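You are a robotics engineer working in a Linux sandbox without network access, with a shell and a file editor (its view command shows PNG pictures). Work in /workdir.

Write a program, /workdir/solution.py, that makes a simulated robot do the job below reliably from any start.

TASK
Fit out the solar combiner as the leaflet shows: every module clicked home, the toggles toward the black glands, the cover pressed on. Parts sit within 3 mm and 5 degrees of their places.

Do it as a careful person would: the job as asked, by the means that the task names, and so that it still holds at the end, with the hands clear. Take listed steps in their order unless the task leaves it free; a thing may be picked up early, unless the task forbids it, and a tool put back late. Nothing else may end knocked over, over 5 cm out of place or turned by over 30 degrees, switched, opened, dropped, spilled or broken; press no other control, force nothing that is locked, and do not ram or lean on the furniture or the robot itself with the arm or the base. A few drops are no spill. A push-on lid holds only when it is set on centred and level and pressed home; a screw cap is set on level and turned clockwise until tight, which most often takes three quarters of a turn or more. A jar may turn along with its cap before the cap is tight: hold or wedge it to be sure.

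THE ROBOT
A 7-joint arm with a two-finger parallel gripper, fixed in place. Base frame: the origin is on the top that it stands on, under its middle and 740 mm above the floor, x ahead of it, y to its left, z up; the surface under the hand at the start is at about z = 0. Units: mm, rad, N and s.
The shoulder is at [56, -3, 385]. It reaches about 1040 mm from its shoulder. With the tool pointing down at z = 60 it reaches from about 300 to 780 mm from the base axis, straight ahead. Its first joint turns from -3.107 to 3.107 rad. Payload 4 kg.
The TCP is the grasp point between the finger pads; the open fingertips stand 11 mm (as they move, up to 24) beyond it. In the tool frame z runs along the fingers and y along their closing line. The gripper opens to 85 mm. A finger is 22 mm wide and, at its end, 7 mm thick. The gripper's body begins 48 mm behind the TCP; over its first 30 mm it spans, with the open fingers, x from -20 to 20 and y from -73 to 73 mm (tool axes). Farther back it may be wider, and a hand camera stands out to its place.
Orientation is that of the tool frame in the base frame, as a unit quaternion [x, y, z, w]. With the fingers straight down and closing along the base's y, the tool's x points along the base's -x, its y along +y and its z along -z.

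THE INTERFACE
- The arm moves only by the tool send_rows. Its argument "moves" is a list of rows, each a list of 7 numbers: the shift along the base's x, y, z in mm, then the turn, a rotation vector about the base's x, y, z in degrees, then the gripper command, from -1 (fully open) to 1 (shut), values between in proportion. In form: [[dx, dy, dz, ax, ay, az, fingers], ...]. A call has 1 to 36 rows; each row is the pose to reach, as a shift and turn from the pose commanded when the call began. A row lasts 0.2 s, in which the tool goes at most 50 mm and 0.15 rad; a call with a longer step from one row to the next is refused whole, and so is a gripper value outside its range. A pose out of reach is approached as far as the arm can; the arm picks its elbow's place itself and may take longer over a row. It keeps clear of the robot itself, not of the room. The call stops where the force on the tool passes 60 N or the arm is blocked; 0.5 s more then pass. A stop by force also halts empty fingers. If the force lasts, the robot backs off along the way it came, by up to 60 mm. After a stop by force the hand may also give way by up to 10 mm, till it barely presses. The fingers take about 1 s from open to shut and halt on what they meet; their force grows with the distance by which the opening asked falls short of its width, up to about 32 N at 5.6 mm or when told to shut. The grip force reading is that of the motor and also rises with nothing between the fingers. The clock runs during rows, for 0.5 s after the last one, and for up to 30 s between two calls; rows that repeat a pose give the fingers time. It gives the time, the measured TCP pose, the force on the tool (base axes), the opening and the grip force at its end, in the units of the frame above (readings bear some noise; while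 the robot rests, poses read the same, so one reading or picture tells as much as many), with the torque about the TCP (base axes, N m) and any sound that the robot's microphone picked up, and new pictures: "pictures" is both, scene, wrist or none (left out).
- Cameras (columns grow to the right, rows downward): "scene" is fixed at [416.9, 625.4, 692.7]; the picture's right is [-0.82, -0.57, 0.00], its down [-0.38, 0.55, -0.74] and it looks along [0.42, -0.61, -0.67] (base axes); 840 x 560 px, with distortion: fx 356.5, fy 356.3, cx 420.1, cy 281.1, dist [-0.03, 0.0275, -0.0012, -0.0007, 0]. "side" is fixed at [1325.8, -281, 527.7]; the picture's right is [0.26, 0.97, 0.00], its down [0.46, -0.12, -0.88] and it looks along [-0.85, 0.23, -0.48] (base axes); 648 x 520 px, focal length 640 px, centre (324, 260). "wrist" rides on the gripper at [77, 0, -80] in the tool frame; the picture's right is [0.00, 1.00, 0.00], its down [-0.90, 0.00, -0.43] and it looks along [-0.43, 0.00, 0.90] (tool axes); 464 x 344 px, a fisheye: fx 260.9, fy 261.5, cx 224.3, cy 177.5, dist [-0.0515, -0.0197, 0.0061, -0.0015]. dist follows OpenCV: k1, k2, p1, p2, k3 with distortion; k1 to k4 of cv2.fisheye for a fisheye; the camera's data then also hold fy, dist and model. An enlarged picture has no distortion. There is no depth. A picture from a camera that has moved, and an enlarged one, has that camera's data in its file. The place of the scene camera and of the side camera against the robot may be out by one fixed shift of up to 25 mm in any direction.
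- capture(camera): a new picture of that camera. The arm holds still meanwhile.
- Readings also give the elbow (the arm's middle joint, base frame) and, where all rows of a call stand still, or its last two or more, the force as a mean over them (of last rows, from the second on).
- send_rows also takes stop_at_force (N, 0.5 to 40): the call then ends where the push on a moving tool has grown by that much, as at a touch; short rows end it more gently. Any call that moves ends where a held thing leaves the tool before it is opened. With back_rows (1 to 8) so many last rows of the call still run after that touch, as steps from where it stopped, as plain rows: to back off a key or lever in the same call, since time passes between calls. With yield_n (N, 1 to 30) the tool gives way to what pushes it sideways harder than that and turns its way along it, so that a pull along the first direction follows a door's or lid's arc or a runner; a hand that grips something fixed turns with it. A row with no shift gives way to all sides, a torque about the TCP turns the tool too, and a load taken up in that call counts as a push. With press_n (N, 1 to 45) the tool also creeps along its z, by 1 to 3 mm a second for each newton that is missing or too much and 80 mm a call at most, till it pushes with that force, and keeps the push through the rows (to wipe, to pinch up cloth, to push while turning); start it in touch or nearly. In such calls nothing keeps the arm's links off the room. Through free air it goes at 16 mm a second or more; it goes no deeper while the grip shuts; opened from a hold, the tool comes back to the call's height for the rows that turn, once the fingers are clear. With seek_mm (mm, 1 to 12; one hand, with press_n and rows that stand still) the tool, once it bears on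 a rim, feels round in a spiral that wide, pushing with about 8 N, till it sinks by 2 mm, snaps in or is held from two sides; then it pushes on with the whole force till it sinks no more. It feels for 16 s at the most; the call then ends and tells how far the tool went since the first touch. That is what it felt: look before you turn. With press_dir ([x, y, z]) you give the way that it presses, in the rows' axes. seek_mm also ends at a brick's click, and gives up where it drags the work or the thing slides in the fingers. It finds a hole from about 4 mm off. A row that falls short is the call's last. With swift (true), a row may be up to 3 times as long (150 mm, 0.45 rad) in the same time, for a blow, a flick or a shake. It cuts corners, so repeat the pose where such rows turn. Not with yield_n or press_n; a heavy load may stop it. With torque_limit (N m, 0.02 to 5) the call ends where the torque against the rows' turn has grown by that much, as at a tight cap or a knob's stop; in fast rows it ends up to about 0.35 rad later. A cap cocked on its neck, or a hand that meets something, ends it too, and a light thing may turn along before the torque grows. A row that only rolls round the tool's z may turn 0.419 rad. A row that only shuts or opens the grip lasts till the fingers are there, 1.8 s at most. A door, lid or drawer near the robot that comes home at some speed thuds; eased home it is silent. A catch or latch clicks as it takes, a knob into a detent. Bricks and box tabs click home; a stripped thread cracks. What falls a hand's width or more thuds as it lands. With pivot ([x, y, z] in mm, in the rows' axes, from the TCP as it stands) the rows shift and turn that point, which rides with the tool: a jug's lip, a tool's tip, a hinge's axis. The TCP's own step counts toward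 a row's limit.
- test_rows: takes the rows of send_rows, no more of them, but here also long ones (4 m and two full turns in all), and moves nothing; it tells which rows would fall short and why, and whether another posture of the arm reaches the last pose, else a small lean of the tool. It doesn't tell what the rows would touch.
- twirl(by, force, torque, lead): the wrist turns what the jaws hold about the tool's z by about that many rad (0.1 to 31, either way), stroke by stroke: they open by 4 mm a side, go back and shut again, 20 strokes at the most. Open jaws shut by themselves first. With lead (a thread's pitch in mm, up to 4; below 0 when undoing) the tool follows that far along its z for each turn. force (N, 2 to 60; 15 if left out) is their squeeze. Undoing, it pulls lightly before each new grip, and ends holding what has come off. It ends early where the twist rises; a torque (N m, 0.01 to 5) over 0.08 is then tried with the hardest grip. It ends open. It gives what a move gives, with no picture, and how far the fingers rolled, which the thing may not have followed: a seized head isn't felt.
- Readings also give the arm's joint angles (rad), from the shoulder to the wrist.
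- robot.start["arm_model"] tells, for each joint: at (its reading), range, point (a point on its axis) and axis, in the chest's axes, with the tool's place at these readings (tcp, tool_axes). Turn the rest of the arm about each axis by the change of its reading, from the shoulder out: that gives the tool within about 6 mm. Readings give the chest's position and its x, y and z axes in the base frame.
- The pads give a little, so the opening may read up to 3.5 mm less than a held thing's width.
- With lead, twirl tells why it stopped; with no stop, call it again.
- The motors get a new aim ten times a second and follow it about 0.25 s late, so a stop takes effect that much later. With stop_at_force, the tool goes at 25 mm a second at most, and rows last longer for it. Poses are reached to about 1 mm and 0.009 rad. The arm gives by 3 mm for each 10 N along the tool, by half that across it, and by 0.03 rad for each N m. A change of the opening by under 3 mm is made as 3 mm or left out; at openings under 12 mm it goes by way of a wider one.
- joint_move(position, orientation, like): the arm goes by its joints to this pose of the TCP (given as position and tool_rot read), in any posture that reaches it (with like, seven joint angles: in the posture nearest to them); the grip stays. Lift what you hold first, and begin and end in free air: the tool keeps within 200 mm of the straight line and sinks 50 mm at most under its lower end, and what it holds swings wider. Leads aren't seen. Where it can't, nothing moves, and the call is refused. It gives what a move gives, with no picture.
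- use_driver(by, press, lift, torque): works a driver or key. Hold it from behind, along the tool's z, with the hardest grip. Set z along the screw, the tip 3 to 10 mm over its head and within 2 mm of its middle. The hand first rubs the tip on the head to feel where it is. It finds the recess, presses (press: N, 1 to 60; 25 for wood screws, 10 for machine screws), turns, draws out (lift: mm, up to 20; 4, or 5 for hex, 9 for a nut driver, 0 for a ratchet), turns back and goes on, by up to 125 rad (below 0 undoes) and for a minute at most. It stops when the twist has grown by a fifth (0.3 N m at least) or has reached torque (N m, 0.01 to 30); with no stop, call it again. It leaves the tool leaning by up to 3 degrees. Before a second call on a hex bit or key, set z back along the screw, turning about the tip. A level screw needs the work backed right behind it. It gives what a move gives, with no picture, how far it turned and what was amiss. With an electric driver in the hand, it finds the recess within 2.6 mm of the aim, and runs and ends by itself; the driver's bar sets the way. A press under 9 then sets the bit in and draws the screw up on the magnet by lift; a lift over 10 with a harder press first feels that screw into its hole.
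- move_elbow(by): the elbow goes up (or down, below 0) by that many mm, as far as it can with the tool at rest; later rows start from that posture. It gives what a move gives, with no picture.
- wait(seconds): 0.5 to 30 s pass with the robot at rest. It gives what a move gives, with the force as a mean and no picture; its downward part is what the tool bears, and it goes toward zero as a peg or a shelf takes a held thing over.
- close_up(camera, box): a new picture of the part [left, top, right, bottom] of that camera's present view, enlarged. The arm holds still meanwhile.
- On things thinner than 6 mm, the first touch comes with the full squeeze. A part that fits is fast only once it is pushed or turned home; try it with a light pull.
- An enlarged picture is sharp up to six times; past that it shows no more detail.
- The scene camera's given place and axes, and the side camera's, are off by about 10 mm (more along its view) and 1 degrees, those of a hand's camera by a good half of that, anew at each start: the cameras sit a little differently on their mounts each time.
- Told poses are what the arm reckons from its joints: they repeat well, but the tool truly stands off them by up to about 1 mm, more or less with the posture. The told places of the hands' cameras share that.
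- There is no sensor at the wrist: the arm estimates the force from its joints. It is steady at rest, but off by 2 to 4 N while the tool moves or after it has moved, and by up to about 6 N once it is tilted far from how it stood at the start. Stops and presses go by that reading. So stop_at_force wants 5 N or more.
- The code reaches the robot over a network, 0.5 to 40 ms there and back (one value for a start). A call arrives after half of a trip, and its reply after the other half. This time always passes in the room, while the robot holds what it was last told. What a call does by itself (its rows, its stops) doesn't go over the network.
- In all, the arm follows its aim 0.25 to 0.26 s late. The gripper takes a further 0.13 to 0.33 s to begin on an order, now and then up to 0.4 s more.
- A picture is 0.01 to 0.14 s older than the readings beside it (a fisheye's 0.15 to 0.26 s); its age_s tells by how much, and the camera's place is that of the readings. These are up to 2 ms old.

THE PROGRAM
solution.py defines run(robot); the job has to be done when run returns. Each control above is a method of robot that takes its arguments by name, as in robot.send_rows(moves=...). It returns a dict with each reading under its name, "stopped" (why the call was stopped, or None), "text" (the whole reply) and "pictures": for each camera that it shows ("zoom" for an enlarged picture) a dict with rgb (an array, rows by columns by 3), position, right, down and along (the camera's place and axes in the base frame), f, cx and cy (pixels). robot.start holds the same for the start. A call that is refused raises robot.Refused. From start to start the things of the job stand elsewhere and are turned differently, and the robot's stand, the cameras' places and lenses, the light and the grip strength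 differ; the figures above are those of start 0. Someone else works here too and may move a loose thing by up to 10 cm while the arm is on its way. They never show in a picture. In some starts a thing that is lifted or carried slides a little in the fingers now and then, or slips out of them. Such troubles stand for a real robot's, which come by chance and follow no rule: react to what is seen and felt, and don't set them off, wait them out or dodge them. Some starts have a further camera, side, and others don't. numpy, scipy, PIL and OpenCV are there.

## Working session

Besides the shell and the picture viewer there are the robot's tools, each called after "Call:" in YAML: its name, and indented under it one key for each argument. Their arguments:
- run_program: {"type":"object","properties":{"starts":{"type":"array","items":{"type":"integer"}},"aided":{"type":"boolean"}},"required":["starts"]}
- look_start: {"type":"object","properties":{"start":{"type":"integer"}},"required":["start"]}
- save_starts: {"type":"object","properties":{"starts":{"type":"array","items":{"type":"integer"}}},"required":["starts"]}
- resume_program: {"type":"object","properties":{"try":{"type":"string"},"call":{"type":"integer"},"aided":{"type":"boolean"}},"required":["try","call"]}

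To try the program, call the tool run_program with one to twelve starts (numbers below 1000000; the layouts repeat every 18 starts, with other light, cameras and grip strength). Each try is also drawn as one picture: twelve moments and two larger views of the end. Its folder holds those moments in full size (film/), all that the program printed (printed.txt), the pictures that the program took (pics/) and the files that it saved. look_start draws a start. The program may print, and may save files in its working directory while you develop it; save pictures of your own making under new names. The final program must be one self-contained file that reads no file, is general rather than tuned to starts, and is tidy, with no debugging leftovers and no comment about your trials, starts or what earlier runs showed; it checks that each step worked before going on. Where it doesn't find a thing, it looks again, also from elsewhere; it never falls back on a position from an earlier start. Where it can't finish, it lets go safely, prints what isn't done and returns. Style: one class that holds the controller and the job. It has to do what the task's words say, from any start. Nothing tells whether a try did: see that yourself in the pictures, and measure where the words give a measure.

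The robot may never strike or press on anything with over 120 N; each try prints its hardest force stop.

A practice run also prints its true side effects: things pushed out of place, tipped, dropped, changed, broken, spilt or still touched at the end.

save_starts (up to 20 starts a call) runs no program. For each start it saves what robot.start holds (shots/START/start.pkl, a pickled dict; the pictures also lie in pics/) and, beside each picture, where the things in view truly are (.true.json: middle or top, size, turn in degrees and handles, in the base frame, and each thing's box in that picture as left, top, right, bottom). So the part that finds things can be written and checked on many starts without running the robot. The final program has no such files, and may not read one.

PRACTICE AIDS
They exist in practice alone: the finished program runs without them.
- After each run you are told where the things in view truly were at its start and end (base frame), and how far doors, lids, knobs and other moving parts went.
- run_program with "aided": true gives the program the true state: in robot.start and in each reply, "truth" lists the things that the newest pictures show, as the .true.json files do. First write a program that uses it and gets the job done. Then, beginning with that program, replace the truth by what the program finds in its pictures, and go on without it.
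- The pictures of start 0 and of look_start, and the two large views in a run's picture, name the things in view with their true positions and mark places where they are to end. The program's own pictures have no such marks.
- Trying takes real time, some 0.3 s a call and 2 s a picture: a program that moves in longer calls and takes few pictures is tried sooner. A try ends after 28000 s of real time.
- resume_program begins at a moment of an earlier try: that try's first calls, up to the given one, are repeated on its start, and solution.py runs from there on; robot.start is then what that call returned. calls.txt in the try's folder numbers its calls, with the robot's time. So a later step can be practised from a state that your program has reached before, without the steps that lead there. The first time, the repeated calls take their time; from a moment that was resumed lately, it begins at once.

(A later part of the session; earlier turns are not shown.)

```bash
cd /workdir && cat src/p2.py
```

```text
# ---------------------------------------------------------------- pictures

SMALL_MARKS = {'blue': 10.0, 'red': 10.0, 'green': 10.0, 'handle': 8.0, 'gland': 4.0}
ROUNDING = {'case': 0.5, 'label': 0.5, 'handle': 2.0, 'glass': 0.0, 'green': 0.0}
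GOOD_MATCH = 0.6
EITHER_WAY = ('upright', 'left', 'front', 'over')
RESTS_TO_TRY = {'breaker': tuple(RESTS)[:5], 'isolator': tuple(RESTS)[:5], 'surge base': EITHER_WAY,
                'cartridge': EITHER_WAY, 'end stop': EITHER_WAY, 'cover': ('upright',)}
KINDS_BY_COLOUR = {'vivid': ('cartridge', 'end stop'), 'white': ('breaker', 'isolator', 'surge base'),
                   'dark': ('surge base', 'cover')}
MAP_OF = {'handle': 'dark', 'gland': 'dark', 'black': 'dark', 'orange': 'vivid', 'yellow': 'vivid', 'slate': 'case',
          'label': 'case'}


def make_view(picture):
    axes = Rotation.from_matrix(np.c_[picture['right'], picture['down'], picture['along']]).as_matrix()
    pose = frame(axes, picture['position'])
    return SimpleNamespace(image=cv2.GaussianBlur(picture['rgb'].astype(np.float32), (0, 0), 0.7),
                           pose=pose, told=pose, f=picture['f'], centre=np.array([picture['cx'], picture['cy']]),
                           size=np.array(picture['rgb'].shape[1::-1]), screens=[], maps=None)


def project(view, points):
    local = apply(inv(view.pose), points)
    return view.centre + view.f * local[..., :2] / np.maximum(local[..., 2:], 1.0)


def ground(view, pixels, height):
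    """Where the rays through these pixels meet a level plane."""
    pixels = np.atleast_2d(pixels)
    rays = np.c_[(pixels - view.centre) / view.f, np.ones(len(pixels))] @ view.pose[:3, :3].T
    return view.pose[:3, 3] + rays * (height - view.pose[2, 3]) / np.minimum(rays[:, 2:], -0.05)


def outline(view, parts, pose, image=None, values=itertools.repeat(1)):
    """Paints the blocks, in their order, as the view sees them."""
    image = np.zeros(view.size[::-1], np.uint8) if image is None else image
    points = apply(pose, corners(parts))
    ahead = ((points - view.pose[:3, 3]) @ view.pose[:3, 2]).min(1) > 10
    for pixels, shown, value in zip(project(view, points), ahead, values):
        if shown:
            cv2.fillConvexPoly(image, cv2.convexHull(np.round(pixels * 16).astype(np.int32)), int(value), shift=4)
    return image


def paint(view, kind, pose):
    """For each colour of a part, where the view should show it."""
    parts, colours = BLOCKS[kind], COLOURS[kind]
    names = list(dict.fromkeys(colours))
    facing = apply(inv(pose), view.pose[:3, 3])[2] > parts[:, 0, 2]
    order = np.argsort(np.where(colours == names[0], 1, 2 * facing), kind='stable')
    labels = outline(view, parts[order], pose, values=[names.index(c) + 1 for c in colours[order]])
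    return {name: labels == k + 1 for k, name in enumerate(names) if name != 'glass'}


def ramp(values, low, high):
    return np.clip((values - low) / (high - low), 0, 1)


def colour_maps(view):
    """How much each pixel looks like each colour (0 to 1), judged against the table around it."""
    if view.maps is None:
        log = np.log(view.image + 8)
        features = np.dstack([log[..., 1] - log[..., 0], log[..., 1] - log[..., 2], log[..., 1]])
        small = cv2.resize(features, (58, 58), interpolation=cv2.INTER_AREA)
        plausible = (small[..., 1] > -0.15) & (small[..., 2] > np.percentile(small[..., 2], 75) - 0.9)
        table = plausible & (small[..., 0] > np.percentile(small[..., 0][plausible], 85) - 0.1)
        for _ in range(3):
            weight = cv2.GaussianBlur(table.astype(np.float32), (0, 0), 7)[..., None]
            level = cv2.GaussianBlur(small * table[..., None], (0, 0), 7)
            level = (level + 0.01 * np.median(small[table], axis=0)) / (weight + 0.01)
            table = plausible & (small[..., 0] > level[..., 0] - 0.05) & (small[..., 2] > level[..., 2] - 0.4)
        teal, warm, light = cv2.split(features - cv2.resize(level, tuple(view.size)))
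        bare = ramp(teal, -0.045, -0.105)
        plain = ramp(warm, 0.35, 0.2) * ramp(warm, -0.3, -0.15) * ramp(teal, -0.6, -0.45)
        dark = ramp(light, -0.25, -0.6) * ramp(teal, 0.05, -0.05) * ramp(warm, 0.45, 0.3)
        vivid = ramp(warm, 0.15, 0.28)
        reddish = ramp(-features[..., 0] / np.maximum(warm, 0.1), 0.2, 0.45)
        view.maps = {
            'table': (1 - bare) * (1 - dark) * (1 - vivid) * ramp(warm, -0.3, -0.15),
            'white': bare * plain * ramp(light, -1.0, -0.6),
            'dark': np.maximum(dark, bare * plain * ramp(light, -0.05, -0.25)),
            'case': np.maximum(bare, dark),
            'slate': np.maximum(dark, bare * plain * ramp(light, 0.15, -0.15)),
            'vivid': vivid * np.maximum(bare, 1 - dark),
            'orange': vivid * reddish,
            'yellow': vivid * (1 - reddish),
            'blue': ramp(warm, -0.15, -0.3),
            'red': ramp(teal, -0.45, -0.65) * ramp(warm, 0.45, 0.3),
            'green': vivid * ramp(teal, -0.1, 0.0),
        }
    return view.maps


def gains(view):
    """The colour maps as votes from -1 to 1; pixels behind the view's screens cast none."""
    free = np.ones(view.size[::-1], np.float32)
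    for parts, pose in view.screens:
        free[outline(view, parts, pose) > 0] = 0
    return {name: (2 * value - 1).astype(np.float32) * free for name, value in colour_maps(view).items()}


def from_above(view, maps, point, span, step):
    """The maps as a camera at the same place would see them looking straight down at a point."""
    count = int(2 * span / step) | 1
    top = SimpleNamespace(pose=frame(np.diag([1.0, -1.0, -1.0]), view.pose[:3, 3]), size=np.array([count, count]),
                          f=(view.pose[2, 3] - point[2]) / step, centre=np.zeros(2))
    top.centre = count // 2 - project(top, point)
    pixels = np.stack(np.meshgrid(np.arange(count), np.arange(count)), axis=-1).reshape(-1, 2)
    source = project(view, ground(top, pixels, point[2])).astype(np.float32).reshape(count, count, 2)
    return top, {name: cv2.remap(value, source, None, cv2.INTER_LINEAR) for name, value in maps.items()}


def match(view, votes, kind, rests, point, span, step, yaws, ring=0):
    """Tries a part at every place within span of a point; gives (score, pose) for each rest and yaw, best first."""
    radius = 0.62 * np.linalg.norm(opaque(kind)[:, 1].max(0) - opaque(kind)[:, 0].min(0)) + ring + 8
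    names = {MAP_OF.get(colour, colour) for colour in COLOURS[kind] if colour != 'glass'} | {'table'}
    top, maps = from_above(view, {name: votes[name] for name in names}, point, span + radius, step)
    size, margin = [next_fast_len(int(top.size[0]), real=True)] * 2, int(span / step)
    spectra = {name: rfft2(value, size) for name, value in maps.items()}
    stamp = SimpleNamespace(pose=top.pose, f=top.f, centre=top.centre - margin, size=top.size - 2 * margin)
    found = []
    for rest in rests:
        level = point[2] if kind == 'cover' else height(kind, rest)
        centre = ground(top, top.size // 2, level)[0]
        for yaw in yaws:
            masks = paint(stamp, kind, resting(kind, rest, yaw, centre))
            layers = [(MAP_OF.get(name, name), mask, SMALL_MARKS.get(name, 1.0)) for name, mask in masks.items()]
            if ring:
                body = np.any(list(masks.values()), axis=0).astype(np.uint8)
                layers.append(('table', cv2.dilate(body, np.ones((3, 3)), iterations=round(ring / step)) > body, 2.0))
            score = irfft2(sum(spectra[name] * rfft2(np.float32(weight) * mask, size).conj()
                               for name, mask, weight in layers), size)
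            _, best, _, peak = cv2.minMaxLoc(score[:2 * margin + 1, :2 * margin + 1])
            spot = ground(top, top.size // 2 + np.array(peak) - margin, level)[0]
            found.append((best * step ** 2, resting(kind, rest, yaw, spot)))
    return sorted(found, key=lambda item: -item[0])


@lru_cache(maxsize=None)
def edges(kind):
    """A part's edges in short pieces: middles, half vectors, the two face normals, rounding, worth."""
    parts, pieces = BLOCKS[kind], []
    for (low, high), colour in zip(parts, COLOURS[kind]):
        step, worth = 14 if kind == 'box' or colour == 'glass' else 6, 0.1 if colour == 'glass' else 1.0
        for axis, ends in itertools.product(range(3), itertools.product((-1, 1), repeat=2)):
            length = high[axis] - low[axis]
            if length < 3 or colour == 'gland':
                continue
            along, first, second = np.roll(np.eye(3), -axis, axis=0) * [[1], [ends[0]], [ends[1]]]
            count = int(np.ceil(length / step))
            for k in range(count):
                point = (low + high) / 2 + (high - low) * ((first + second) / 2 + along * ((k + 0.5) / count - 0.5))
                probes = point + 0.04 * np.array([first + second, first - second, second - first])
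                filled = ((probes[:, None] > parts[:, 0]) & (probes[:, None] < parts[:, 1])).all(2).any(1)
                if not filled.any() or (filled[0] and filled.sum() == 2):
                    rounding = 0 if filled.any() else ROUNDING.get(colour, 0.8)
                    pieces.append((point, along * length / count / 2, first, second, rounding, worth))
    return [np.array(column) for column in zip(*pieces)]


def hidden(points, eye, parts):
    """Which points are screened from the eye by the blocks, all in one frame."""
    ray = eye - points
    ray = np.where(abs(ray) < 1e-9, 1e-9, ray)[:, None]
    first, second = (parts[:, 0] + 0.02 - points[:, None]) / ray, (parts[:, 1] - 0.02 - points[:, None]) / ray
    enter, leave = np.minimum(first, second).max(2), np.maximum(first, second).min(2)
    return ((enter < leave) & (leave > 1e-4) & (enter < 1)).any(1)


def trace(view, kind, pose, reach, others):
    """For each visible piece of edge, the picture's contrast across it, out to reach on both sides."""
    points, halves, first, second, rounding, worth = edges(kind)
    eye = apply(inv(pose), view.pose[:3, 3])
    world = apply(pose, points)
    pixels = project(view, world)
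    run = project(view, apply(pose, points + halves)) - pixels
    seen = (pixels > 6).all(1) & (pixels < view.size - 7).all(1) & (np.linalg.norm(run, axis=1) > 1.2)
    for parts, place in [(opaque(kind), pose), *view.screens, *others]:
        seen[seen] = ~hidden(apply(inv(place), world[seen]), apply(inv(place), view.pose[:3, 3]), parts)
    if seen.sum() < 8:
        return None
    points, halves, first, second, rounding, run = (
        column[seen] for column in (points, halves, first, second, rounding, run))
    normal = unit(np.cross(halves, points - eye))
    a, b = (normal * first).sum(1, keepdims=True), (normal * second).sum(1, keepdims=True)
    inward = np.where(a * b > 0, normal * np.sign(a + b) - first - second, -0.29 * (first + second))
    points = points + inward * rounding[:, None]
    pixels, across = project(view, apply(pose, points)), unit(run[:, ::-1] * [-1, 1])
    grain = apply(inv(view.pose) @ pose, points)[:, 2] / view.f
    count = int(2 * max(1.5, reach / np.median(grain))) + 2
    grid = (pixels[:, None, None] + across[:, None, None] * np.arange(-count - 1, count + 2)[:, None, None] / 2
            + run[:, None, None] * np.linspace(-0.75, 0.75, 7)[:, None])
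    samples = cv2.remap(view.image, grid.reshape(len(pixels), -1, 2).astype(np.float32), None, cv2.INTER_LINEAR,
                        borderMode=cv2.BORDER_REPLICATE).reshape(len(pixels), -1, 7, 3).mean(2)
    return SimpleNamespace(points=points, pixels=pixels, across=across, grain=grain, worth=worth[seen],
                           steps=np.arange(-count, count + 1) / 2,
                           contrast=np.linalg.norm(samples[:, 2:] - samples[:, :-2], axis=2))


def sweep(view, kind, pose, spread, others, axes):
    """Tries a grid of poses within the spread; gives the one with most contrast on its edges, and the grid's step."""
    pivot = frame(axes, apply(pose, middle(kind)))
    lever = np.linalg.norm(edges(kind)[0] - middle(kind), axis=1).max()
    seen = trace(view, kind, pose, 1.5 * (np.linalg.norm(spread[:3]) + lever * np.radians(max(spread[3:]))), others)
    if seen is None:
        return pose, 1.0
    moves = [pivot @ twist(unit_step) @ inv(pivot) @ pose for unit_step in np.eye(6)]
    slopes = np.array([((project(view, apply(moved, seen.points)) - seen.pixels) * seen.across).sum(1) for moved in moves])
    extent = 1.3 * np.array(spread) * np.sqrt((slopes ** 2).mean(1))
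    step = 1.0
    while np.prod(2 * (extent // step) + 1) > 8000:
        step *= 1.15
    grid = np.stack(np.meshgrid(*[np.arange(-n, n + 1) * 1.3 * s * step / max(e, 1e-9)
                                  for n, s, e in zip(extent // step, spread, extent)]), axis=-1).reshape(-1, 6)
    profile = np.sqrt(np.minimum(seen.contrast, 25))
    profile = cv2.GaussianBlur(cv2.dilate(profile, np.ones((1, int(1.5 * step) | 1))), (0, 0), step, sigmaY=0.01)
    index = np.clip(np.rint(2 * grid @ slopes).astype(int) + len(seen.steps) // 2, 0, len(seen.steps) - 1)
    score = profile[np.arange(len(profile)), index].mean(1) - 0.02 * ((grid / spread) ** 2).sum(1)
    return pivot @ twist(grid[score.argmax()]) @ inv(pivot) @ pose, step * np.median(seen.grain)


def fit(view, kind, expected, spread, others=(), axes=np.eye(3)):
    """The pose at which a part's edges lie on those in the view, and how well they do (0 to 1).

    Spread is how far that may well be from the expected pose, along and about the axes (mm, degrees).
    """
    scale = np.r_[1, 1, 1, [np.pi / 180] * 3]
    firmness = 1 / (np.array(spread) * scale) ** 2
    pose, step = sweep(view, kind, expected, spread, others, axes)
    for reach in (2.0 * step + 0.5, 1.2 * step + 0.4, 0.8, 0.6):
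        seen = trace(view, kind, pose, reach, others)
        if seen is None:
            return pose, 0.0
        contrast, steps = seen.contrast, seen.steps[1:-1]
        peaks = (contrast[:, 1:-1] >= contrast[:, 2:]) & (contrast[:, 1:-1] > contrast[:, :-2])
        best = (np.sqrt(contrast[:, 1:-1]) * peaks * np.exp(-(steps / steps[-1]) ** 2)).argmax(1)
        before, peak, after = (contrast[np.arange(len(best)), best + k] for k in range(3))
        offset = steps[best] + 0.25 * np.clip((before - after) / np.minimum(before - 2 * peak + after, -1e-6), -1, 1)
        found = (seen.pixels + seen.across * offset[:, None] - view.centre) / view.f
        planes = unit(np.c_[seen.across, -(seen.across * found).sum(1)]) @ view.pose[:3, :3].T
        strength = ramp(peak, 1.0, 10) * peaks.any(1)
        noise = 0.12 + 0.4 * seen.grain
        for _ in range(3):
            world, pivot = apply(pose, seen.points), apply(pose, middle(kind))
            miss = ((world - view.pose[:3, 3]) * planes).sum(1)
            weight = strength / (1 + (miss / np.maximum(noise, reach / 3)) ** 2) / (3 * noise) ** 2
            slopes = np.c_[planes @ axes, np.cross(world - pivot, planes) @ axes]
            drift = np.r_[(pivot - apply(expected, middle(kind))) @ axes,
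                          rotvec(pose[:3, :3] @ expected[:3, :3].T) @ axes] * scale
            change = -np.linalg.solve(slopes.T * weight @ slopes + np.diag(firmness),
                                      slopes.T @ (weight * miss) + firmness * drift)
            pose = frame(axes, pivot) @ twist(change / scale) @ inv(frame(axes, pivot)) @ pose
    return pose, np.average(np.exp(-0.5 * (miss / (1.5 * noise)) ** 2) * np.sqrt(strength), weights=seen.worth)


def box_in(view, point, span, yaws):
    """The box's pose in one view, and how well its edges agree."""
    _, guess = match(view, gains(view), 'box', ['upright'], point, span, 2.5, yaws, ring=12)[0]
    pose, _ = fit(view, 'box', guess, (6, 6, 9, 0.6, 0.6, 2))
    return fit(view, 'box', pose, (2, 2, 4, 1, 1, 1))


def right_way_round(view, box):
    """How much better the pose fits than its half turn, by the label strip, the black stop and the glands."""
    def rating(pose):
        masks = paint(view, 'box', pose)
        label, stop = (np.log(view.image[masks[name]] + 8).mean() for name in ('label', 'black'))
        return label - stop - colour_maps(view)['table'][masks['gland']].mean()
    return rating(box) - rating(box @ turn(z=180))


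def calibrate(views, poses):
    """The wrist camera's true seat on its mount and the box's pose, from the box as each view shows it."""
    level = shift(*poses[0][:2, 3]) @ turn(z=heading(poses[0][:3, 0]))
    marks = corners(blocks((-70, 70, -45, 45, 5, 30)))[0]
    best = np.zeros(12)
    for spread in (2.5, 1.5, None):
        relative = [inv(view.pose) @ pose for view, pose in zip(views, poses)]

        def misses(x):
            gaps = [apply(view.told @ twist(x[:6]) @ seen, marks) - apply(level @ twist(x[6:]), marks)
                    for view, seen in zip(views, relative)]
            return np.r_[np.ravel(gaps) / 1.2, x / [8, 8, 8, 1, 1, 1, 30, 30, 0.4, 0.1, 0.1, 3]]

        best = least_squares(misses, best, loss='soft_l1').x
        mount, box = twist(best[:6]), level @ twist(best[6:])
        for view in views:
            view.pose = view.told @ mount
        if spread:
            poses = [fit(view, 'box', box, (spread, spread, spread, 0.4, 0.4, 0.4))[0] for view in views]
    return mount, box


def solid(part):
    """A part as a screen: its opaque blocks and its pose."""
    return opaque(part.kind), part.pose


def bulk(part):
    return placed(BLOCKS[part.kind], part.pose)


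def covering(view, screens):
    covered = np.zeros(view.size[::-1], np.uint8)
    for parts, pose in screens:
        outline(view, parts, pose, covered)
    return covered


def in_sight(view, kind, pose, others):
    """The share of a part's corners that are in the picture and not behind something else."""
    points = apply(pose, corners(opaque(kind)).reshape(-1, 3))
    pixels = project(view, points)
    seen = (pixels > 2).all(1) & (pixels < view.size - 3).all(1)
    for parts, place in [*view.screens, *others]:
        seen &= ~hidden(apply(inv(place), points), apply(inv(place), view.pose[:3, 3]), parts)
    return seen.mean()


def examine(view, kind, pose, spread, others, marked=False):
    """Fits a part near a pose and rates it by its edges and colours."""
    pose, merit = fit(view, kind, pose, spread, others)
    merit *= 0.85 if rest_of(pose) in ('front', 'back', 'over') else 1.0
    free = covering(view, view.screens + others) == 0
    grain = np.linalg.norm(apply(pose, middle(kind)) - view.pose[:3, 3]) / view.f
    maps = colour_maps(view)
    for colour, mask in paint(view, kind, pose).items():
        shown = mask & free
        if colour in ('blue', 'red', 'green'):
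            core = cv2.erode(shown.astype(np.uint8), np.ones((3, 3))) > 0
            if core.sum() > max(6, 14 / grain ** 2):
                there = bool(maps[colour][core].mean() > 0.25)
                merit *= 1.15 if there else 0.8 * marked
                marked = marked or there
        elif shown.sum() <= 0.4 * mask.sum():
            merit = 0
        elif colour == 'handle':
            around = (cv2.dilate(mask.astype(np.uint8), np.ones((3, 3)), iterations=round(8 / grain)) > mask) & free
            merit *= 1.25 * ramp(maps['dark'][shown].mean() - maps['dark'][around].mean(), 0.3, 0.65)
        else:
            merit *= ramp(1 - maps['table'][shown].mean(), 0.3, 0.7)
            merit *= 0.75 + 0.25 * ramp(maps[colour][shown].mean(), 0.1, 0.6)
    return Part(kind, pose, float(merit), marked)


def thickest(view, patch):
    """The pixel deepest inside a patch, and that depth in mm."""
    depth = cv2.distanceTransform(np.pad(patch.astype(np.uint8), 1), cv2.DIST_L2, 3)[1:-1, 1:-1]
    _, radius, _, pixel = cv2.minMaxLoc(depth)
    return pixel, radius * apply(inv(view.pose), ground(view, pixel, 20)[0])[2] / view.f


def table_in(view):
    """The part of the picture that shows the table and what is on it."""
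    table = cv2.morphologyEx((colour_maps(view)['table'] > 0.7).astype(np.uint8), cv2.MORPH_OPEN, np.ones((11, 11)))
    count, labels, stats, _ = cv2.connectedComponentsWithStats(table)
    if count > 1:
        large = 1 + np.flatnonzero(stats[1:, cv2.CC_STAT_AREA] > 0.2 * stats[1:, cv2.CC_STAT_AREA].max())
        table = np.isin(labels, large).astype(np.uint8)
        cv2.fillConvexPoly(table, cv2.convexHull(cv2.findNonZero(table)), 1)
    return table


def candidates(view, votes, kinds, pixel):
    """The likeliest ways for a part of these kinds to make the patch of colour round a pixel."""
    for kind in kinds:
        level, span, ring = (70, 24, 6) if kind == 'cover' else (25, 40, 0)
        guesses = match(view, votes, kind, RESTS_TO_TRY[kind], ground(view, pixel, level)[0], span, 2.0,
                        range(0, 180, 6) if kind == 'cover' else range(0, 360, 12), ring)
        taken = []
        for score, pose in guesses:
            if score < max(300, 0.65 * guesses[0][0]):
                break
            same_rest = [other for other in taken if other[2, :3] @ pose[2, :3] > 0.9]
            if len(same_rest) < 4 and all(np.sum(pose[:3, :3] * other[:3, :3]) < 2.85 for other in same_rest):
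                taken.append(pose)
                yield kind, pose


def scan(view, known, standing):
    """The loose parts as they are now: known ones checked against the view, and new ones found in it."""
    parts = []
    for k, part in enumerate(known):
        others = standing + [solid(other) for other in parts + known[k + 1:]]
        if in_sight(view, part.kind, part.pose, others) >= 0.85:
            seen = examine(view, part.kind, part.pose, (3, 3, 0.4, 0.15, 0.15, 4), others, part.marked)
            if seen.merit < np.clip(part.merit - 0.2, GOOD_MATCH - 0.05, 0.7):
                continue
            part.pose, part.merit, part.marked = seen.pose, seen.merit, seen.marked
        parts.append(part)
    votes = gains(view)
    furniture = np.concatenate([placed(*screen) for screen in standing])
    off_table = 1 - table_in(view)
    for colour, kinds in KINDS_BY_COLOUR.items():
        tried = off_table.copy()
        for _ in range(7):
            others = standing + [solid(part) for part in parts]
            covered = covering(view, view.screens + others)
            patch = cv2.morphologyEx((votes[colour] > 0.2).astype(np.uint8), cv2.MORPH_CLOSE, np.ones((3, 3)))
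            pixel, depth = thickest(view, patch > cv2.dilate(tried | covered, np.ones((3, 3))))
            if depth < 4.5:
                break
            free = {name: value * (covered == 0) for name, value in votes.items()}
            options = [(kind, pose, in_sight(view, kind, pose, others))
                       for kind, pose in candidates(view, free, kinds, pixel)
                       if clearance(placed(BLOCKS[kind], pose), furniture) > -5]
            best = max((examine(view, kind, pose, (3, 3, 0.4, 0.15, 0.15, 7), others)
                        for kind, pose, share in options if share >= 0.5), key=lambda part: part.merit, default=None)
            if best is not None and best.merit > GOOD_MATCH and in_sight(view, best.kind, best.pose, others) >= 0.85:
                rivals = [part for part in parts if clearance(bulk(part), bulk(best)) < -3]
                if all(rival.merit < best.merit for rival in rivals):
                    parts = [part for part in parts if part not in rivals] + [best]
                    continue
            cv2.circle(tried, pixel, int(35 * view.f / np.linalg.norm(ground(view, pixel, 20) - view.pose[:3, 3])), 1, -1)
    return parts
```

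```bash
cd /workdir && cat src/p3.py
```

```text
# ---------------------------------------------------------------- grips

CARRY_HEIGHT = 100.0
STANDOFF = 45.0
LIFT = 50.0
TABLE = placed(blocks((-2000, 2000, -2000, 2000, -100, 0)), np.eye(4))
TURNS_LEFT = {'upright': 0, 'left': 1, 'right': 1, 'front': 1, 'back': 1, 'over': 2}
ONE_WAY_ROUND = ('breaker', 'isolator')

# The grip in which a part is pushed home: where the fingertips end, and the width between them.
FITTING_GRIPS = {'breaker': ((3.5, 0, 47), 45), 'isolator': ((0, 0, 47), 45), 'surge base': ((0, 0, 24), 80),
                 'cartridge': ((3.5, 0, 24.5), 45), 'end stop': ((7.5, 0, 25.7), 45), 'cover': ((0, 0, 65), 14)}

# Other places to grip a part: the axis of closing, the middle, the width and the lowest z for the fingers.
ZONES = {
    'breaker': [(1, (0, 0, 55), 45, 44), (0, (0, 0, 42), 17.6, -99), (1, (0, 0, 26), 80, -99),
                (2, (0, 36, 22), 44, -99), (2, (0, -36, 22), 44, -99)],
    'isolator': [(1, (0, 0, 55), 45, 44), (0, (0, 0, 42), 35.6, -99), (1, (0, 0, 26), 80, -99),
                 (2, (0, 36, 22), 44, -99), (2, (0, -36, 22), 44, -99)],
    'surge base': [(1, (0, 0, 24), 80, -99), (0, (0, 0, 15), 35.6, -99), (2, (0, 31, 22), 44, -99),
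                   (2, (0, -31, 22), 44, -99)],
    'cartridge': [(1, (0, 0, 23), 45, -99), (0, (0, 0, 23), 17.7, -99), (2, (0, 0, 21), 42, -99)],
    'end stop': [(1, (0, 0, 20), 45, -99), (0, (0, 0, 20), 9, -99), (2, (0, 0, 19), 28, -99)],
    'cover': [(1, (0, 0, 72), 14, 63), (0, (0, 0, 72), 50, 63)],
}


def grip_at(tips, along, closing, width):
    """A grip as the tool's pose in the part's frame and the width between the fingers."""
    axes = np.c_[np.cross(closing, along), closing, along]
    return SimpleNamespace(pose=frame(axes, tips - along * fingertip(width)), width=width)


def fitting_grips(kind):
    tips, width = FITTING_GRIPS[kind]
    return [grip_at(np.array(tips), -UP, np.array([0, side, 0]), width) for side in (-1, 1)]


def alike(kind, pose):
    """The poses in which a part looks and fits the same."""
    return [pose] if kind in ONE_WAY_ROUND else [pose, pose @ turn(z=180)]


@lru_cache(maxsize=None)
def carrying_grips(kind, rest, new_rest):
    """Grips for taking a part off the table in one rest and putting it back in another, best first."""
    ups = [np.rint(RESTS[name][2, :3]) for name in (rest, new_rest)]
    body, found = placed(BLOCKS[kind], np.eye(4)), []
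    for rank, (axis, centre, width, floor) in enumerate(ZONES[kind]):
        closing = np.eye(3)[axis]
        if any(up[axis] for up in ups):
            continue
        for angle in np.arange(-65, 66, 5):
            along = turn(*(closing * angle))[:3, :3] @ -ups[0]
            tilt = max(np.degrees(np.arccos(min(-along @ up, 1))) for up in ups)
            if tilt > 65.5:
                continue
            across = 11 * np.cross(closing, along)
            for depth in (9, 1, -7):
                tips = centre + depth * along
                for up, level in [(UP, floor + 0.7)] + [(up, (corners(BLOCKS[kind]) @ up).min()) for up in ups]:
                    tips = tips + up * max(0, level + 1.5 + abs(across @ up) - tips @ up)
                grips = [grip_at(tips, along, side * closing, width) for side in (-1, 1)]
                if clearance(placed(fingers(width + 1, width + 5), grips[0].pose), body) > 0:
                    found += [(tilt + 20 * rank, grip) for grip in grips]
                    break
    return [grip for _, grip in sorted(found, key=lambda item: item[0])]


def forearm(q):
    return placed(blocks((-48, 48, -55, 55, -45, FOREARM)), links(q)[1])


def raised(pose, rise):
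    """Reachable poses that are higher by the rise, and if need be nearer or farther."""
    outward = unit((pose[:3, 3] - SHOULDER) * [1, 1, 0])
    poses = (shift(*(outward * reach + UP * rise)) @ pose for reach in (0, -25, 25, -50, 50, -90, 90))
    return (higher for higher in poses if posture(higher) is not None)


def access(kind, pose, grip, obstacles, margin):
    """How the hand gets at a part in a grip and away again: its opening, a first lift and a pose above; or None."""
    tool = pose @ grip.pose
    q, standoff = posture(tool), tool @ shift(z=-STANDOFF)

    def passable(*stops):
        for stop in stops:
            there = posture(stop)
            if there is None or abs(there - q).max() > 1.0:
                return False
            body = np.r_[placed(HAND_BODY, stop), forearm(there)]
            if clearance(body, TABLE) < 5 + margin / 4 or clearance(body, obstacles) < margin + 4:
                return False
        return True

    def fits(opening, *stops):
        return all(clearance(placed(fingers(grip.width, opening), stop), obstacles) >= margin for stop in stops)

    way_in = tool, (tool + standoff) / 2, standoff
    if q is None or clearance(placed(fingers(grip.width, grip.width), tool), TABLE) < 0 or not passable(*way_in):
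        return None
    openings = (min(grip.width + spare, FULLY_OPEN) for spare in (24, 14, 8))
    opening = next((opening for opening in openings if fits(opening, *way_in)), None)
    if opening is None:
        return None
    touch = min(0, clearance(placed(BLOCKS[kind], pose), obstacles)) - 0.5
    for above, lifted in itertools.product(raised(tool, CARRY_HEIGHT + 10), (shift(z=LIFT) @ tool, standoff)):
        way_out = (tool + lifted) / 2, lifted, (lifted + above) / 2, above
        if (passable((standoff + above) / 2, *way_out) and fits(opening, (standoff + above) / 2, above)
                and fits(grip.width, *way_out)
                and all(clearance(placed(BLOCKS[kind], stop @ inv(grip.pose)), obstacles) > touch for stop in way_out)):
            return SimpleNamespace(opening=opening, lifted=lifted, above=above)
    return None


def ways_to_seat(kind, pose, seat, obstacles, margin):
    """A part's poses and grips in which it can go from there straight to its seat, best first."""
    options = []
    for taken, grip in itertools.product(alike(kind, pose), fitting_grips(kind)):
        ends = [posture(place @ grip.pose) for place in (taken, seat, shift(z=CARRY_HEIGHT) @ seat)]
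        if all(q is not None for q in ends) and abs(ends[1] - ends[2]).max() < 1.0:
            options.append((abs(ends[0] - ends[1]).max(), taken, grip))
    for _, taken, grip in sorted(options, key=lambda option: option[0]):
        if access(kind, taken, grip, obstacles, margin):
            yield taken, grip


def better_rests(rest):
    return [name for name in RESTS if TURNS_LEFT[name] == TURNS_LEFT[rest] - 1]


def workable(kind, pose, seat, obstacles):
    """Whether a part at this pose could be taken a step further with room to spare."""
    rest = rest_of(pose)
    if rest == 'upright':
        return any(ways_to_seat(kind, pose, seat, obstacles, 8))
    return any(access(kind, pose, grip, obstacles, 8)
               for new_rest in better_rests(rest) for grip in carrying_grips(kind, rest, new_rest)[:4])


def stages(kind, grip, rest, spots, obstacles, q, margin):
    """Poses at free spots to put a gripped part in, those first that keep the arm's posture near q."""
    for spot in spots:
        poses = [resting(kind, rest, yaw, spot) for yaw in range(0, 360, 30)]
        poses = [(pose, posture(pose @ grip.pose)) for pose in poses]
        for pose, _ in sorted((p for p in poses if p[1] is not None), key=lambda p: abs(p[1] - q).sum()):
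            if clearance(placed(BLOCKS[kind], pose), obstacles) > 15 and access(kind, pose, grip, obstacles, margin):
                yield pose


def compliance(q):
    """How far the tool gives under a force, in mm for each N, in a posture."""
    tip = links(q)[2][:3, 3]
    levers = np.array([links(q + 1e-3 * step)[2][:3, 3] - tip for step in np.eye(7)])
    return 0.83 * levers.T @ levers + 0.28 * np.eye(3)
```

```bash
cd /workdir && cat src/p4.py
```

```text
# ---------------------------------------------------------------- the job

SEATS = [*[('breaker', shift(x, 0, 7.3)) for x in (-67, -49, -31, -13)], ('isolator', shift(14, 0, 7.3)),
         ('surge base', shift(50, 0, 7.3)), ('cartridge', shift(41, 0, 29.4)), ('cartridge', shift(59, 0, 29.4)),
         ('end stop', shift(72.5, 0, 7.3)), ('cover', shift(0, 0, 25.2))]
FIRST_TOUCH = {'cartridge': 6, 'cover': 6}
SQUEEZE = 9.0
SEARCH_GRIDS = (((-320, -130), (-320, 120), (-100, 120), (-100, -130), (120, -130), (120, 120), (320, 120), (320, -130)),
                ((450, -150), (450, 150), (220, 200), (220, 0), (220, -220), (0, -220), (0, 200), (-220, 200),
                 (-220, 0), (-220, -220), (-470, -150), (-470, 150)))
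CALIBRATION_VIEWS = ((-150, 5, 270, 0), (-90, -10, 270, 100), (-70, -32, 290, 0), (-10, -5, 290, -120),
                     (0, 15, 270, 0), (10, -5, 290, 120), (70, -32, 290, 0), (90, -10, 270, -100), (150, 5, 270, 0))


class Trouble(Exception):
    """A step went wrong; it may be tried again after a new look."""


class Fitter:
    """Drives the arm and fits out the box."""

    def __init__(self, robot):
        self.robot = robot
        self.reading = robot.start
        self.aim = self.tool
        self.width = FULLY_OPEN
        self.lens = robot.start['pictures']['wrist']
        self.camera = inv(self.tool) @ make_view(self.lens).pose
        self.mount = np.eye(4)
        self.box = self.area = None
        self.leaflet, self.loose, self.seated, self.hints, self.failures = [], [], [], [], []
        self.held = self.grip = self.origin = self.attempt = None
        self.clicked = False
        self.fixed = np.r_[placed(STAND, np.eye(4)), placed(
            blocks((-50, 50, -50, 50, -50, 50)), shift(*robot.start['pictures']['scene']['position']))]

    # ------------------------------------------------------------ moving

    @property
    def tool(self):
        return frame(Rotation.from_quat(self.reading['tool_rot']).as_matrix(), self.reading['position'])

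    @property
    def joints(self):
        return np.array(self.reading['joint angles'])

    def move(self, goal, step=30.0, hold=1, **options):
        """Goes straight to a pose; tells whether it got there without a stop."""
        change = np.r_[goal[:3, 3] - self.aim[:3, 3], rotvec(goal[:3, :3] @ self.aim[:3, :3].T)]
        count = int(np.ceil(max(np.linalg.norm(change[:3]) / step, np.linalg.norm(change[3:]) / 5, 1)))
        rows = [[*(change * min(k / count, 1)).tolist(), 1 - 2 * self.width / FULLY_OPEN]
                for k in range(1, min(count + hold, 36) + 1)]
        self.reading = self.robot.send_rows(moves=rows, **options)
        self.clicked |= any(sound in str(self.reading.get('heard')) for sound in ('snap', 'click'))
        arrived = count <= 36 and not self.reading['stopped'] and 'short' not in self.reading['text']
        self.aim = goal if arrived else self.tool
        return arrived

    def creep(self, goal, force=12.0):
        """Goes slowly to a pose where nothing should be in the way."""
        if not self.move(goal, stop_at_force=force):
            raise Trouble(f"the hand did not get through ({self.reading['stopped']})")

    def set_fingers(self, width):
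        self.width = float(np.clip(width, 0, FULLY_OPEN))
        self.move(self.aim, hold=0)

    def travel_room(self, q, tool=None):
        """The gap round the arm and its load in a posture, when all that is on the table counts as tall."""
        tool = links(q)[2] if tool is None else tool
        moving = np.r_[forearm(q), placed(np.r_[HAND_BODY, fingers(0, FULLY_OPEN)], tool)]
        if self.held:
            moving = np.r_[moving, placed(BLOCKS[self.held.kind], tool @ self.held.pose)]
        table = placed(blocks((-2000, 2000, -2000, 2000, -100, CARRY_HEIGHT - 20)), np.eye(4))
        return clearance(moving, np.r_[self.fixed, table])

    def route(self, goal):
        """Postures to pass by joint moves so that the arm keeps clear, ending at the goal; or None."""
        def detours(pose, q):
            yield 0, []
            for rise in (50, 130, 240):
                for higher in itertools.islice(raised(pose, rise), 1):
                    yield 60 + rise + 60 * abs(posture(higher) - q).max(), [posture(higher)]
                yield 90 + rise, [q - np.eye(7)[1] * rise / 500]

        start, end = self.joints, posture(goal)
        ways = sorted(itertools.product(detours(self.aim, start), detours(goal, end)), key=lambda w: w[0][0] + w[1][0])
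        tightest = min(self.travel_room(start), self.travel_room(end)) - 4
        for margin, ((_, first), (_, second)) in itertools.product((18, 8), ways):
            legs = list(itertools.pairwise([start, *first, *second, end]))
            if all(self.travel_room(q) >= min(margin, tightest)
                   for a, b in legs for q in np.linspace(a, b, 3 + int(abs(a - b).max() / 0.15))[1:]):
                return [q for a, b in legs for q in self.split(a, b) + [b]]
        return None

    def split(self, start, end):
        """Stops on a joint move that keep each leg close to a straight line."""
        path = np.array([links(q)[2][:3, 3] for q in np.linspace(start, end, 9)])
        bow = np.linalg.norm(path - np.linspace(path[0], path[-1], 9), axis=1).max()
        if bow < 150 and path[:, 2].min() > min(path[0, 2], path[-1, 2]) - 35:
            return []
        half = (start + end) / 2
        return self.split(start, half) + [half] + self.split(half, end)

    def leg(self, q, halvings=3):
        """One joint move; where the robot finds no way, two shorter ones, and at last a straight one."""
        pose = links(q)[2]
        try:
            self.reading = self.robot.joint_move(position=pose[:3, 3].tolist(), like=q.tolist(),
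                                                 orientation=Rotation.from_matrix(pose[:3, :3]).as_quat().tolist())
            self.aim = pose
        except self.robot.Refused:
            if halvings:
                self.leg(0.55 * self.joints + 0.45 * q, halvings - 1)
                return self.leg(q, halvings - 1)
            self.move(pose, step=15, hold=3)
        if self.reading['stopped'] or np.linalg.norm(self.tool[:3, 3] - pose[:3, 3]) > 8:
            self.aim = self.tool
            raise Trouble(f"the arm did not get there ({self.reading['stopped']})")

    def travel(self, goal):
        """Goes through free air to a pose above all that is on the table."""
        stops = None if posture(goal) is None else self.route(goal)
        if stops is None:
            raise Trouble('no free way for the arm')
        for q in stops:
            self.leg(q)

    # ------------------------------------------------------------ looking

    def picture(self, point, radius):
        """An enlarged wrist picture round a point, with the hand and the stand as its screens."""
        self.reading = self.robot.wait(seconds=0.5)
        local = apply(inv(self.tool @ self.camera @ self.mount), point)
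        angle = np.arctan2(np.hypot(*local[:2]), local[2])
        centre = np.array([self.lens['cx'], self.lens['cy']]) + self.lens['f'] * angle * unit(local[:2] + 1e-9)
        half = self.lens['f'] * np.arctan2(radius, np.linalg.norm(local))
        size = self.lens['rgb'].shape[1::-1]
        centre = np.clip(centre, 30, np.array(size) - 30)
        box = np.r_[np.maximum(centre - half, 0), np.minimum(centre + half, size)].astype(int).tolist()
        view = make_view(self.robot.close_up(camera='wrist', box=box)['pictures']['zoom'])
        view.pose = view.told @ self.mount
        opening = np.clip(self.reading['opening'], 0, FULLY_OPEN)
        view.screens = [(fingers(opening, opening + 2), self.tool), (STAND, np.eye(4))]
        return view

    def viewpoint(self, point, yaw, tilt, distance):
        """The tool pose from which the camera sees a point in the part of its picture above the fingers."""
        pose = turn(z=yaw) @ turn(y=tilt) @ DOWN
        sight = pose[:3, :3] @ unit(np.array([-0.18, 0, 1]))
        return shift(*(point - distance * sight - apply(pose, self.camera[:3, 3]))) @ pose, sight

    def look(self, point, radius, distance, sight=-UP):
        """Takes a picture of a point, as nearly along the sight as the arm can."""
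        now = self.joints
        options = []
        for yaw, tilt, extra in itertools.product(range(0, 360, 20), (-55, -40, -25, -10, 5, 20, 35), (0, 90)):
            pose, line = self.viewpoint(np.array(point, float), yaw, tilt, distance + extra)
            q = posture(pose)
            if q is not None:
                off = np.arccos(np.clip(line @ sight, -1, 1))
                options.append((6 * off + 0.25 * abs(q - now).max() + 0.01 * (extra + abs(tilt)), q, pose))
        options = (pose for _, q, pose in sorted(options, key=lambda o: o[0]) if self.travel_room(q, pose) >= 20)
        for pose in itertools.islice(options, 4):
            try:
                self.travel(pose)
                return self.picture(point, radius)
            except Trouble:
                continue
        raise Trouble('no place to look from')

    def box_guesses(self):
        """Places where the box may be: as the fixed cameras see it, then all over the table."""
        for camera in ('scene', 'side'):
            if camera in self.robot.start['pictures']:
                height, width = self.robot.start['pictures'][camera]['rgb'].shape[:2]
                view = make_view(self.robot.close_up(camera=camera, box=[0, 0, width, height])['pictures']['zoom'])
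                view.screens = [(STAND, np.eye(4))]
                found = match(view, gains(view), 'box', ['upright'], np.array([450, 0, 15.0]), 550, 5,
                              range(0, 360, 6), ring=20)
                yield found[0][1][:3, 3]
        for angle in (0, 25, -25, 50, -50, 75, -75):
            yield apply(turn(z=angle), [480, 0, 0]) + SHOULDER * [1, 1, 0]

    def find_box(self):
        """Finds the box, and from views all round it also how the wrist camera truly sits."""
        for guess in self.box_guesses():
            try:
                view = self.look(guess + 15 * UP, 200, 460)
            except Trouble:
                continue
            box, support = box_in(view, guess + 15 * UP, 120, range(0, 360, 4))
            if support > 0.45 and abs(right_way_round(view, box)) > 0.3:
                break
        else:
            raise Trouble('the box was not found')
        self.box = box @ turn(z=0 if right_way_round(view, box) > 0 else 180)
        room = self.fixed
        behind = self.look(apply(self.box, [0, 220, 0]), 330, 500, unit(0.4 * self.box[:3, 1] - UP))
        self.find_leaflet(behind, room)
        centre, views, poses = self.box[:3, 3] * [1, 1, 0] + 15 * UP, [], []
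        for roll, tilt, distance, aside in CALIBRATION_VIEWS:
            pose = self.viewpoint(centre, heading(centre - SHOULDER) + roll, tilt, distance)[0] @ shift(y=aside)
            if posture(pose) is None or self.travel_room(posture(pose), pose) < 20:
                continue
            try:
                self.travel(pose)
            except Trouble:
                continue
            view = self.picture(centre, 135)
            seen, support = box_in(view, centre, 35, heading(self.box[:3, 0]) + np.arange(-3, 3.1, 1))
            if support > 0.45:
                views.append(view)
                poses.append(seen)
        if len(views) < 3:
            raise Trouble('too few good views of the box')
        self.mount, self.box = calibrate(views, poses)
        behind.pose = behind.told @ self.mount
        self.find_leaflet(behind, room)

    def find_leaflet(self, view, room):
        """Adds the leaning leaflet and the wall behind it to the room's obstacles."""
        votes = {name: value * (outline(view, BLOCKS['box'], self.box) == 0) for name, value in gains(view).items()}
        _, foot = match(view, votes, 'leaflet foot', ['upright'], apply(self.box, [0, 260, 0]), 200, 5,
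                        heading(self.box[:3, 0]) + np.arange(-40, 41, 2))[0]
        tiles = blocks(*[(x, x + 55, -6, 60, z, z + 56) for x in range(-220, 220, 55) for z in range(-6, 330, 56)])
        self.leaflet = [(tiles, foot @ turn(x=-33))]
        wall = apply(inv(self.box) @ foot, [(-210, 195, 0), (210, 195, 0)])[:, 1].max()
        self.fixed = np.r_[room, placed(blocks((-220, 220, -8, 150, -20, 330)), foot @ turn(x=-33)),
                           placed(blocks((-2000, 2000, wall, wall + 500, 0, 2000)), self.box)]

    def note(self, view):
        """Brings the list of loose parts up to date with a view."""
        before, self.loose = self.loose, scan(view, self.loose, self.standing())
        self.hints += [part.centre for part in before if part not in self.loose]

    def missing(self):
        return Counter(kind for kind, _ in SEATS[len(self.seated):]) - Counter(part.kind for part in self.loose)

    def search(self, everywhere):
        """Looks for the parts that are not known: where they last were, and if need be all over the table."""
        slants = [unit(self.box[:3, :3] @ [x, y, -1]) for x, y in ((0, 0), (0.35, 0.35), (-0.35, 0.35), (0, -0.45))]
        places = [(hint, 170, 340, sight) for sight in slants for hint in self.hints[::-1]]
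        if everywhere:
            places += [(apply(self.box, [x, y, 20]), 200, 400, sight)
                       for sight, grid in zip(slants, itertools.cycle(SEARCH_GRIDS)) for x, y in grid]
        for place in places:
            if not self.missing():
                break
            try:
                self.note(self.look(*place))
            except Trouble:
                continue
        self.hints = []

    def inspect(self, part):
        """Works out anew from close by how a part lies; a cartridge is looked at from all sides for its window."""
        point, sights = part.centre, [-UP]
        if part.kind == 'cartridge' and rest_of(part.pose) != 'upright':
            sights = [unit(apply(turn(z=heading(part.pose[:3, 2]) + yaw), [-1, 0, -1])) for yaw in (25, 205, 115, 295)]
        for sight in sights:
            view = self.look(point, 150 if part.kind == 'cover' else 95, 270, sight)
            self.loose = [other for other in self.loose if np.linalg.norm(other.centre - point) > 12]
            self.note(view)
            found = [other for other in self.loose if np.linalg.norm(other.centre - point) < 25]
            for other in found:
                other.inspected = True
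            if found and (found[0].marked or found[0].kind != 'cartridge'):
                return
        self.hints.append(point)
```

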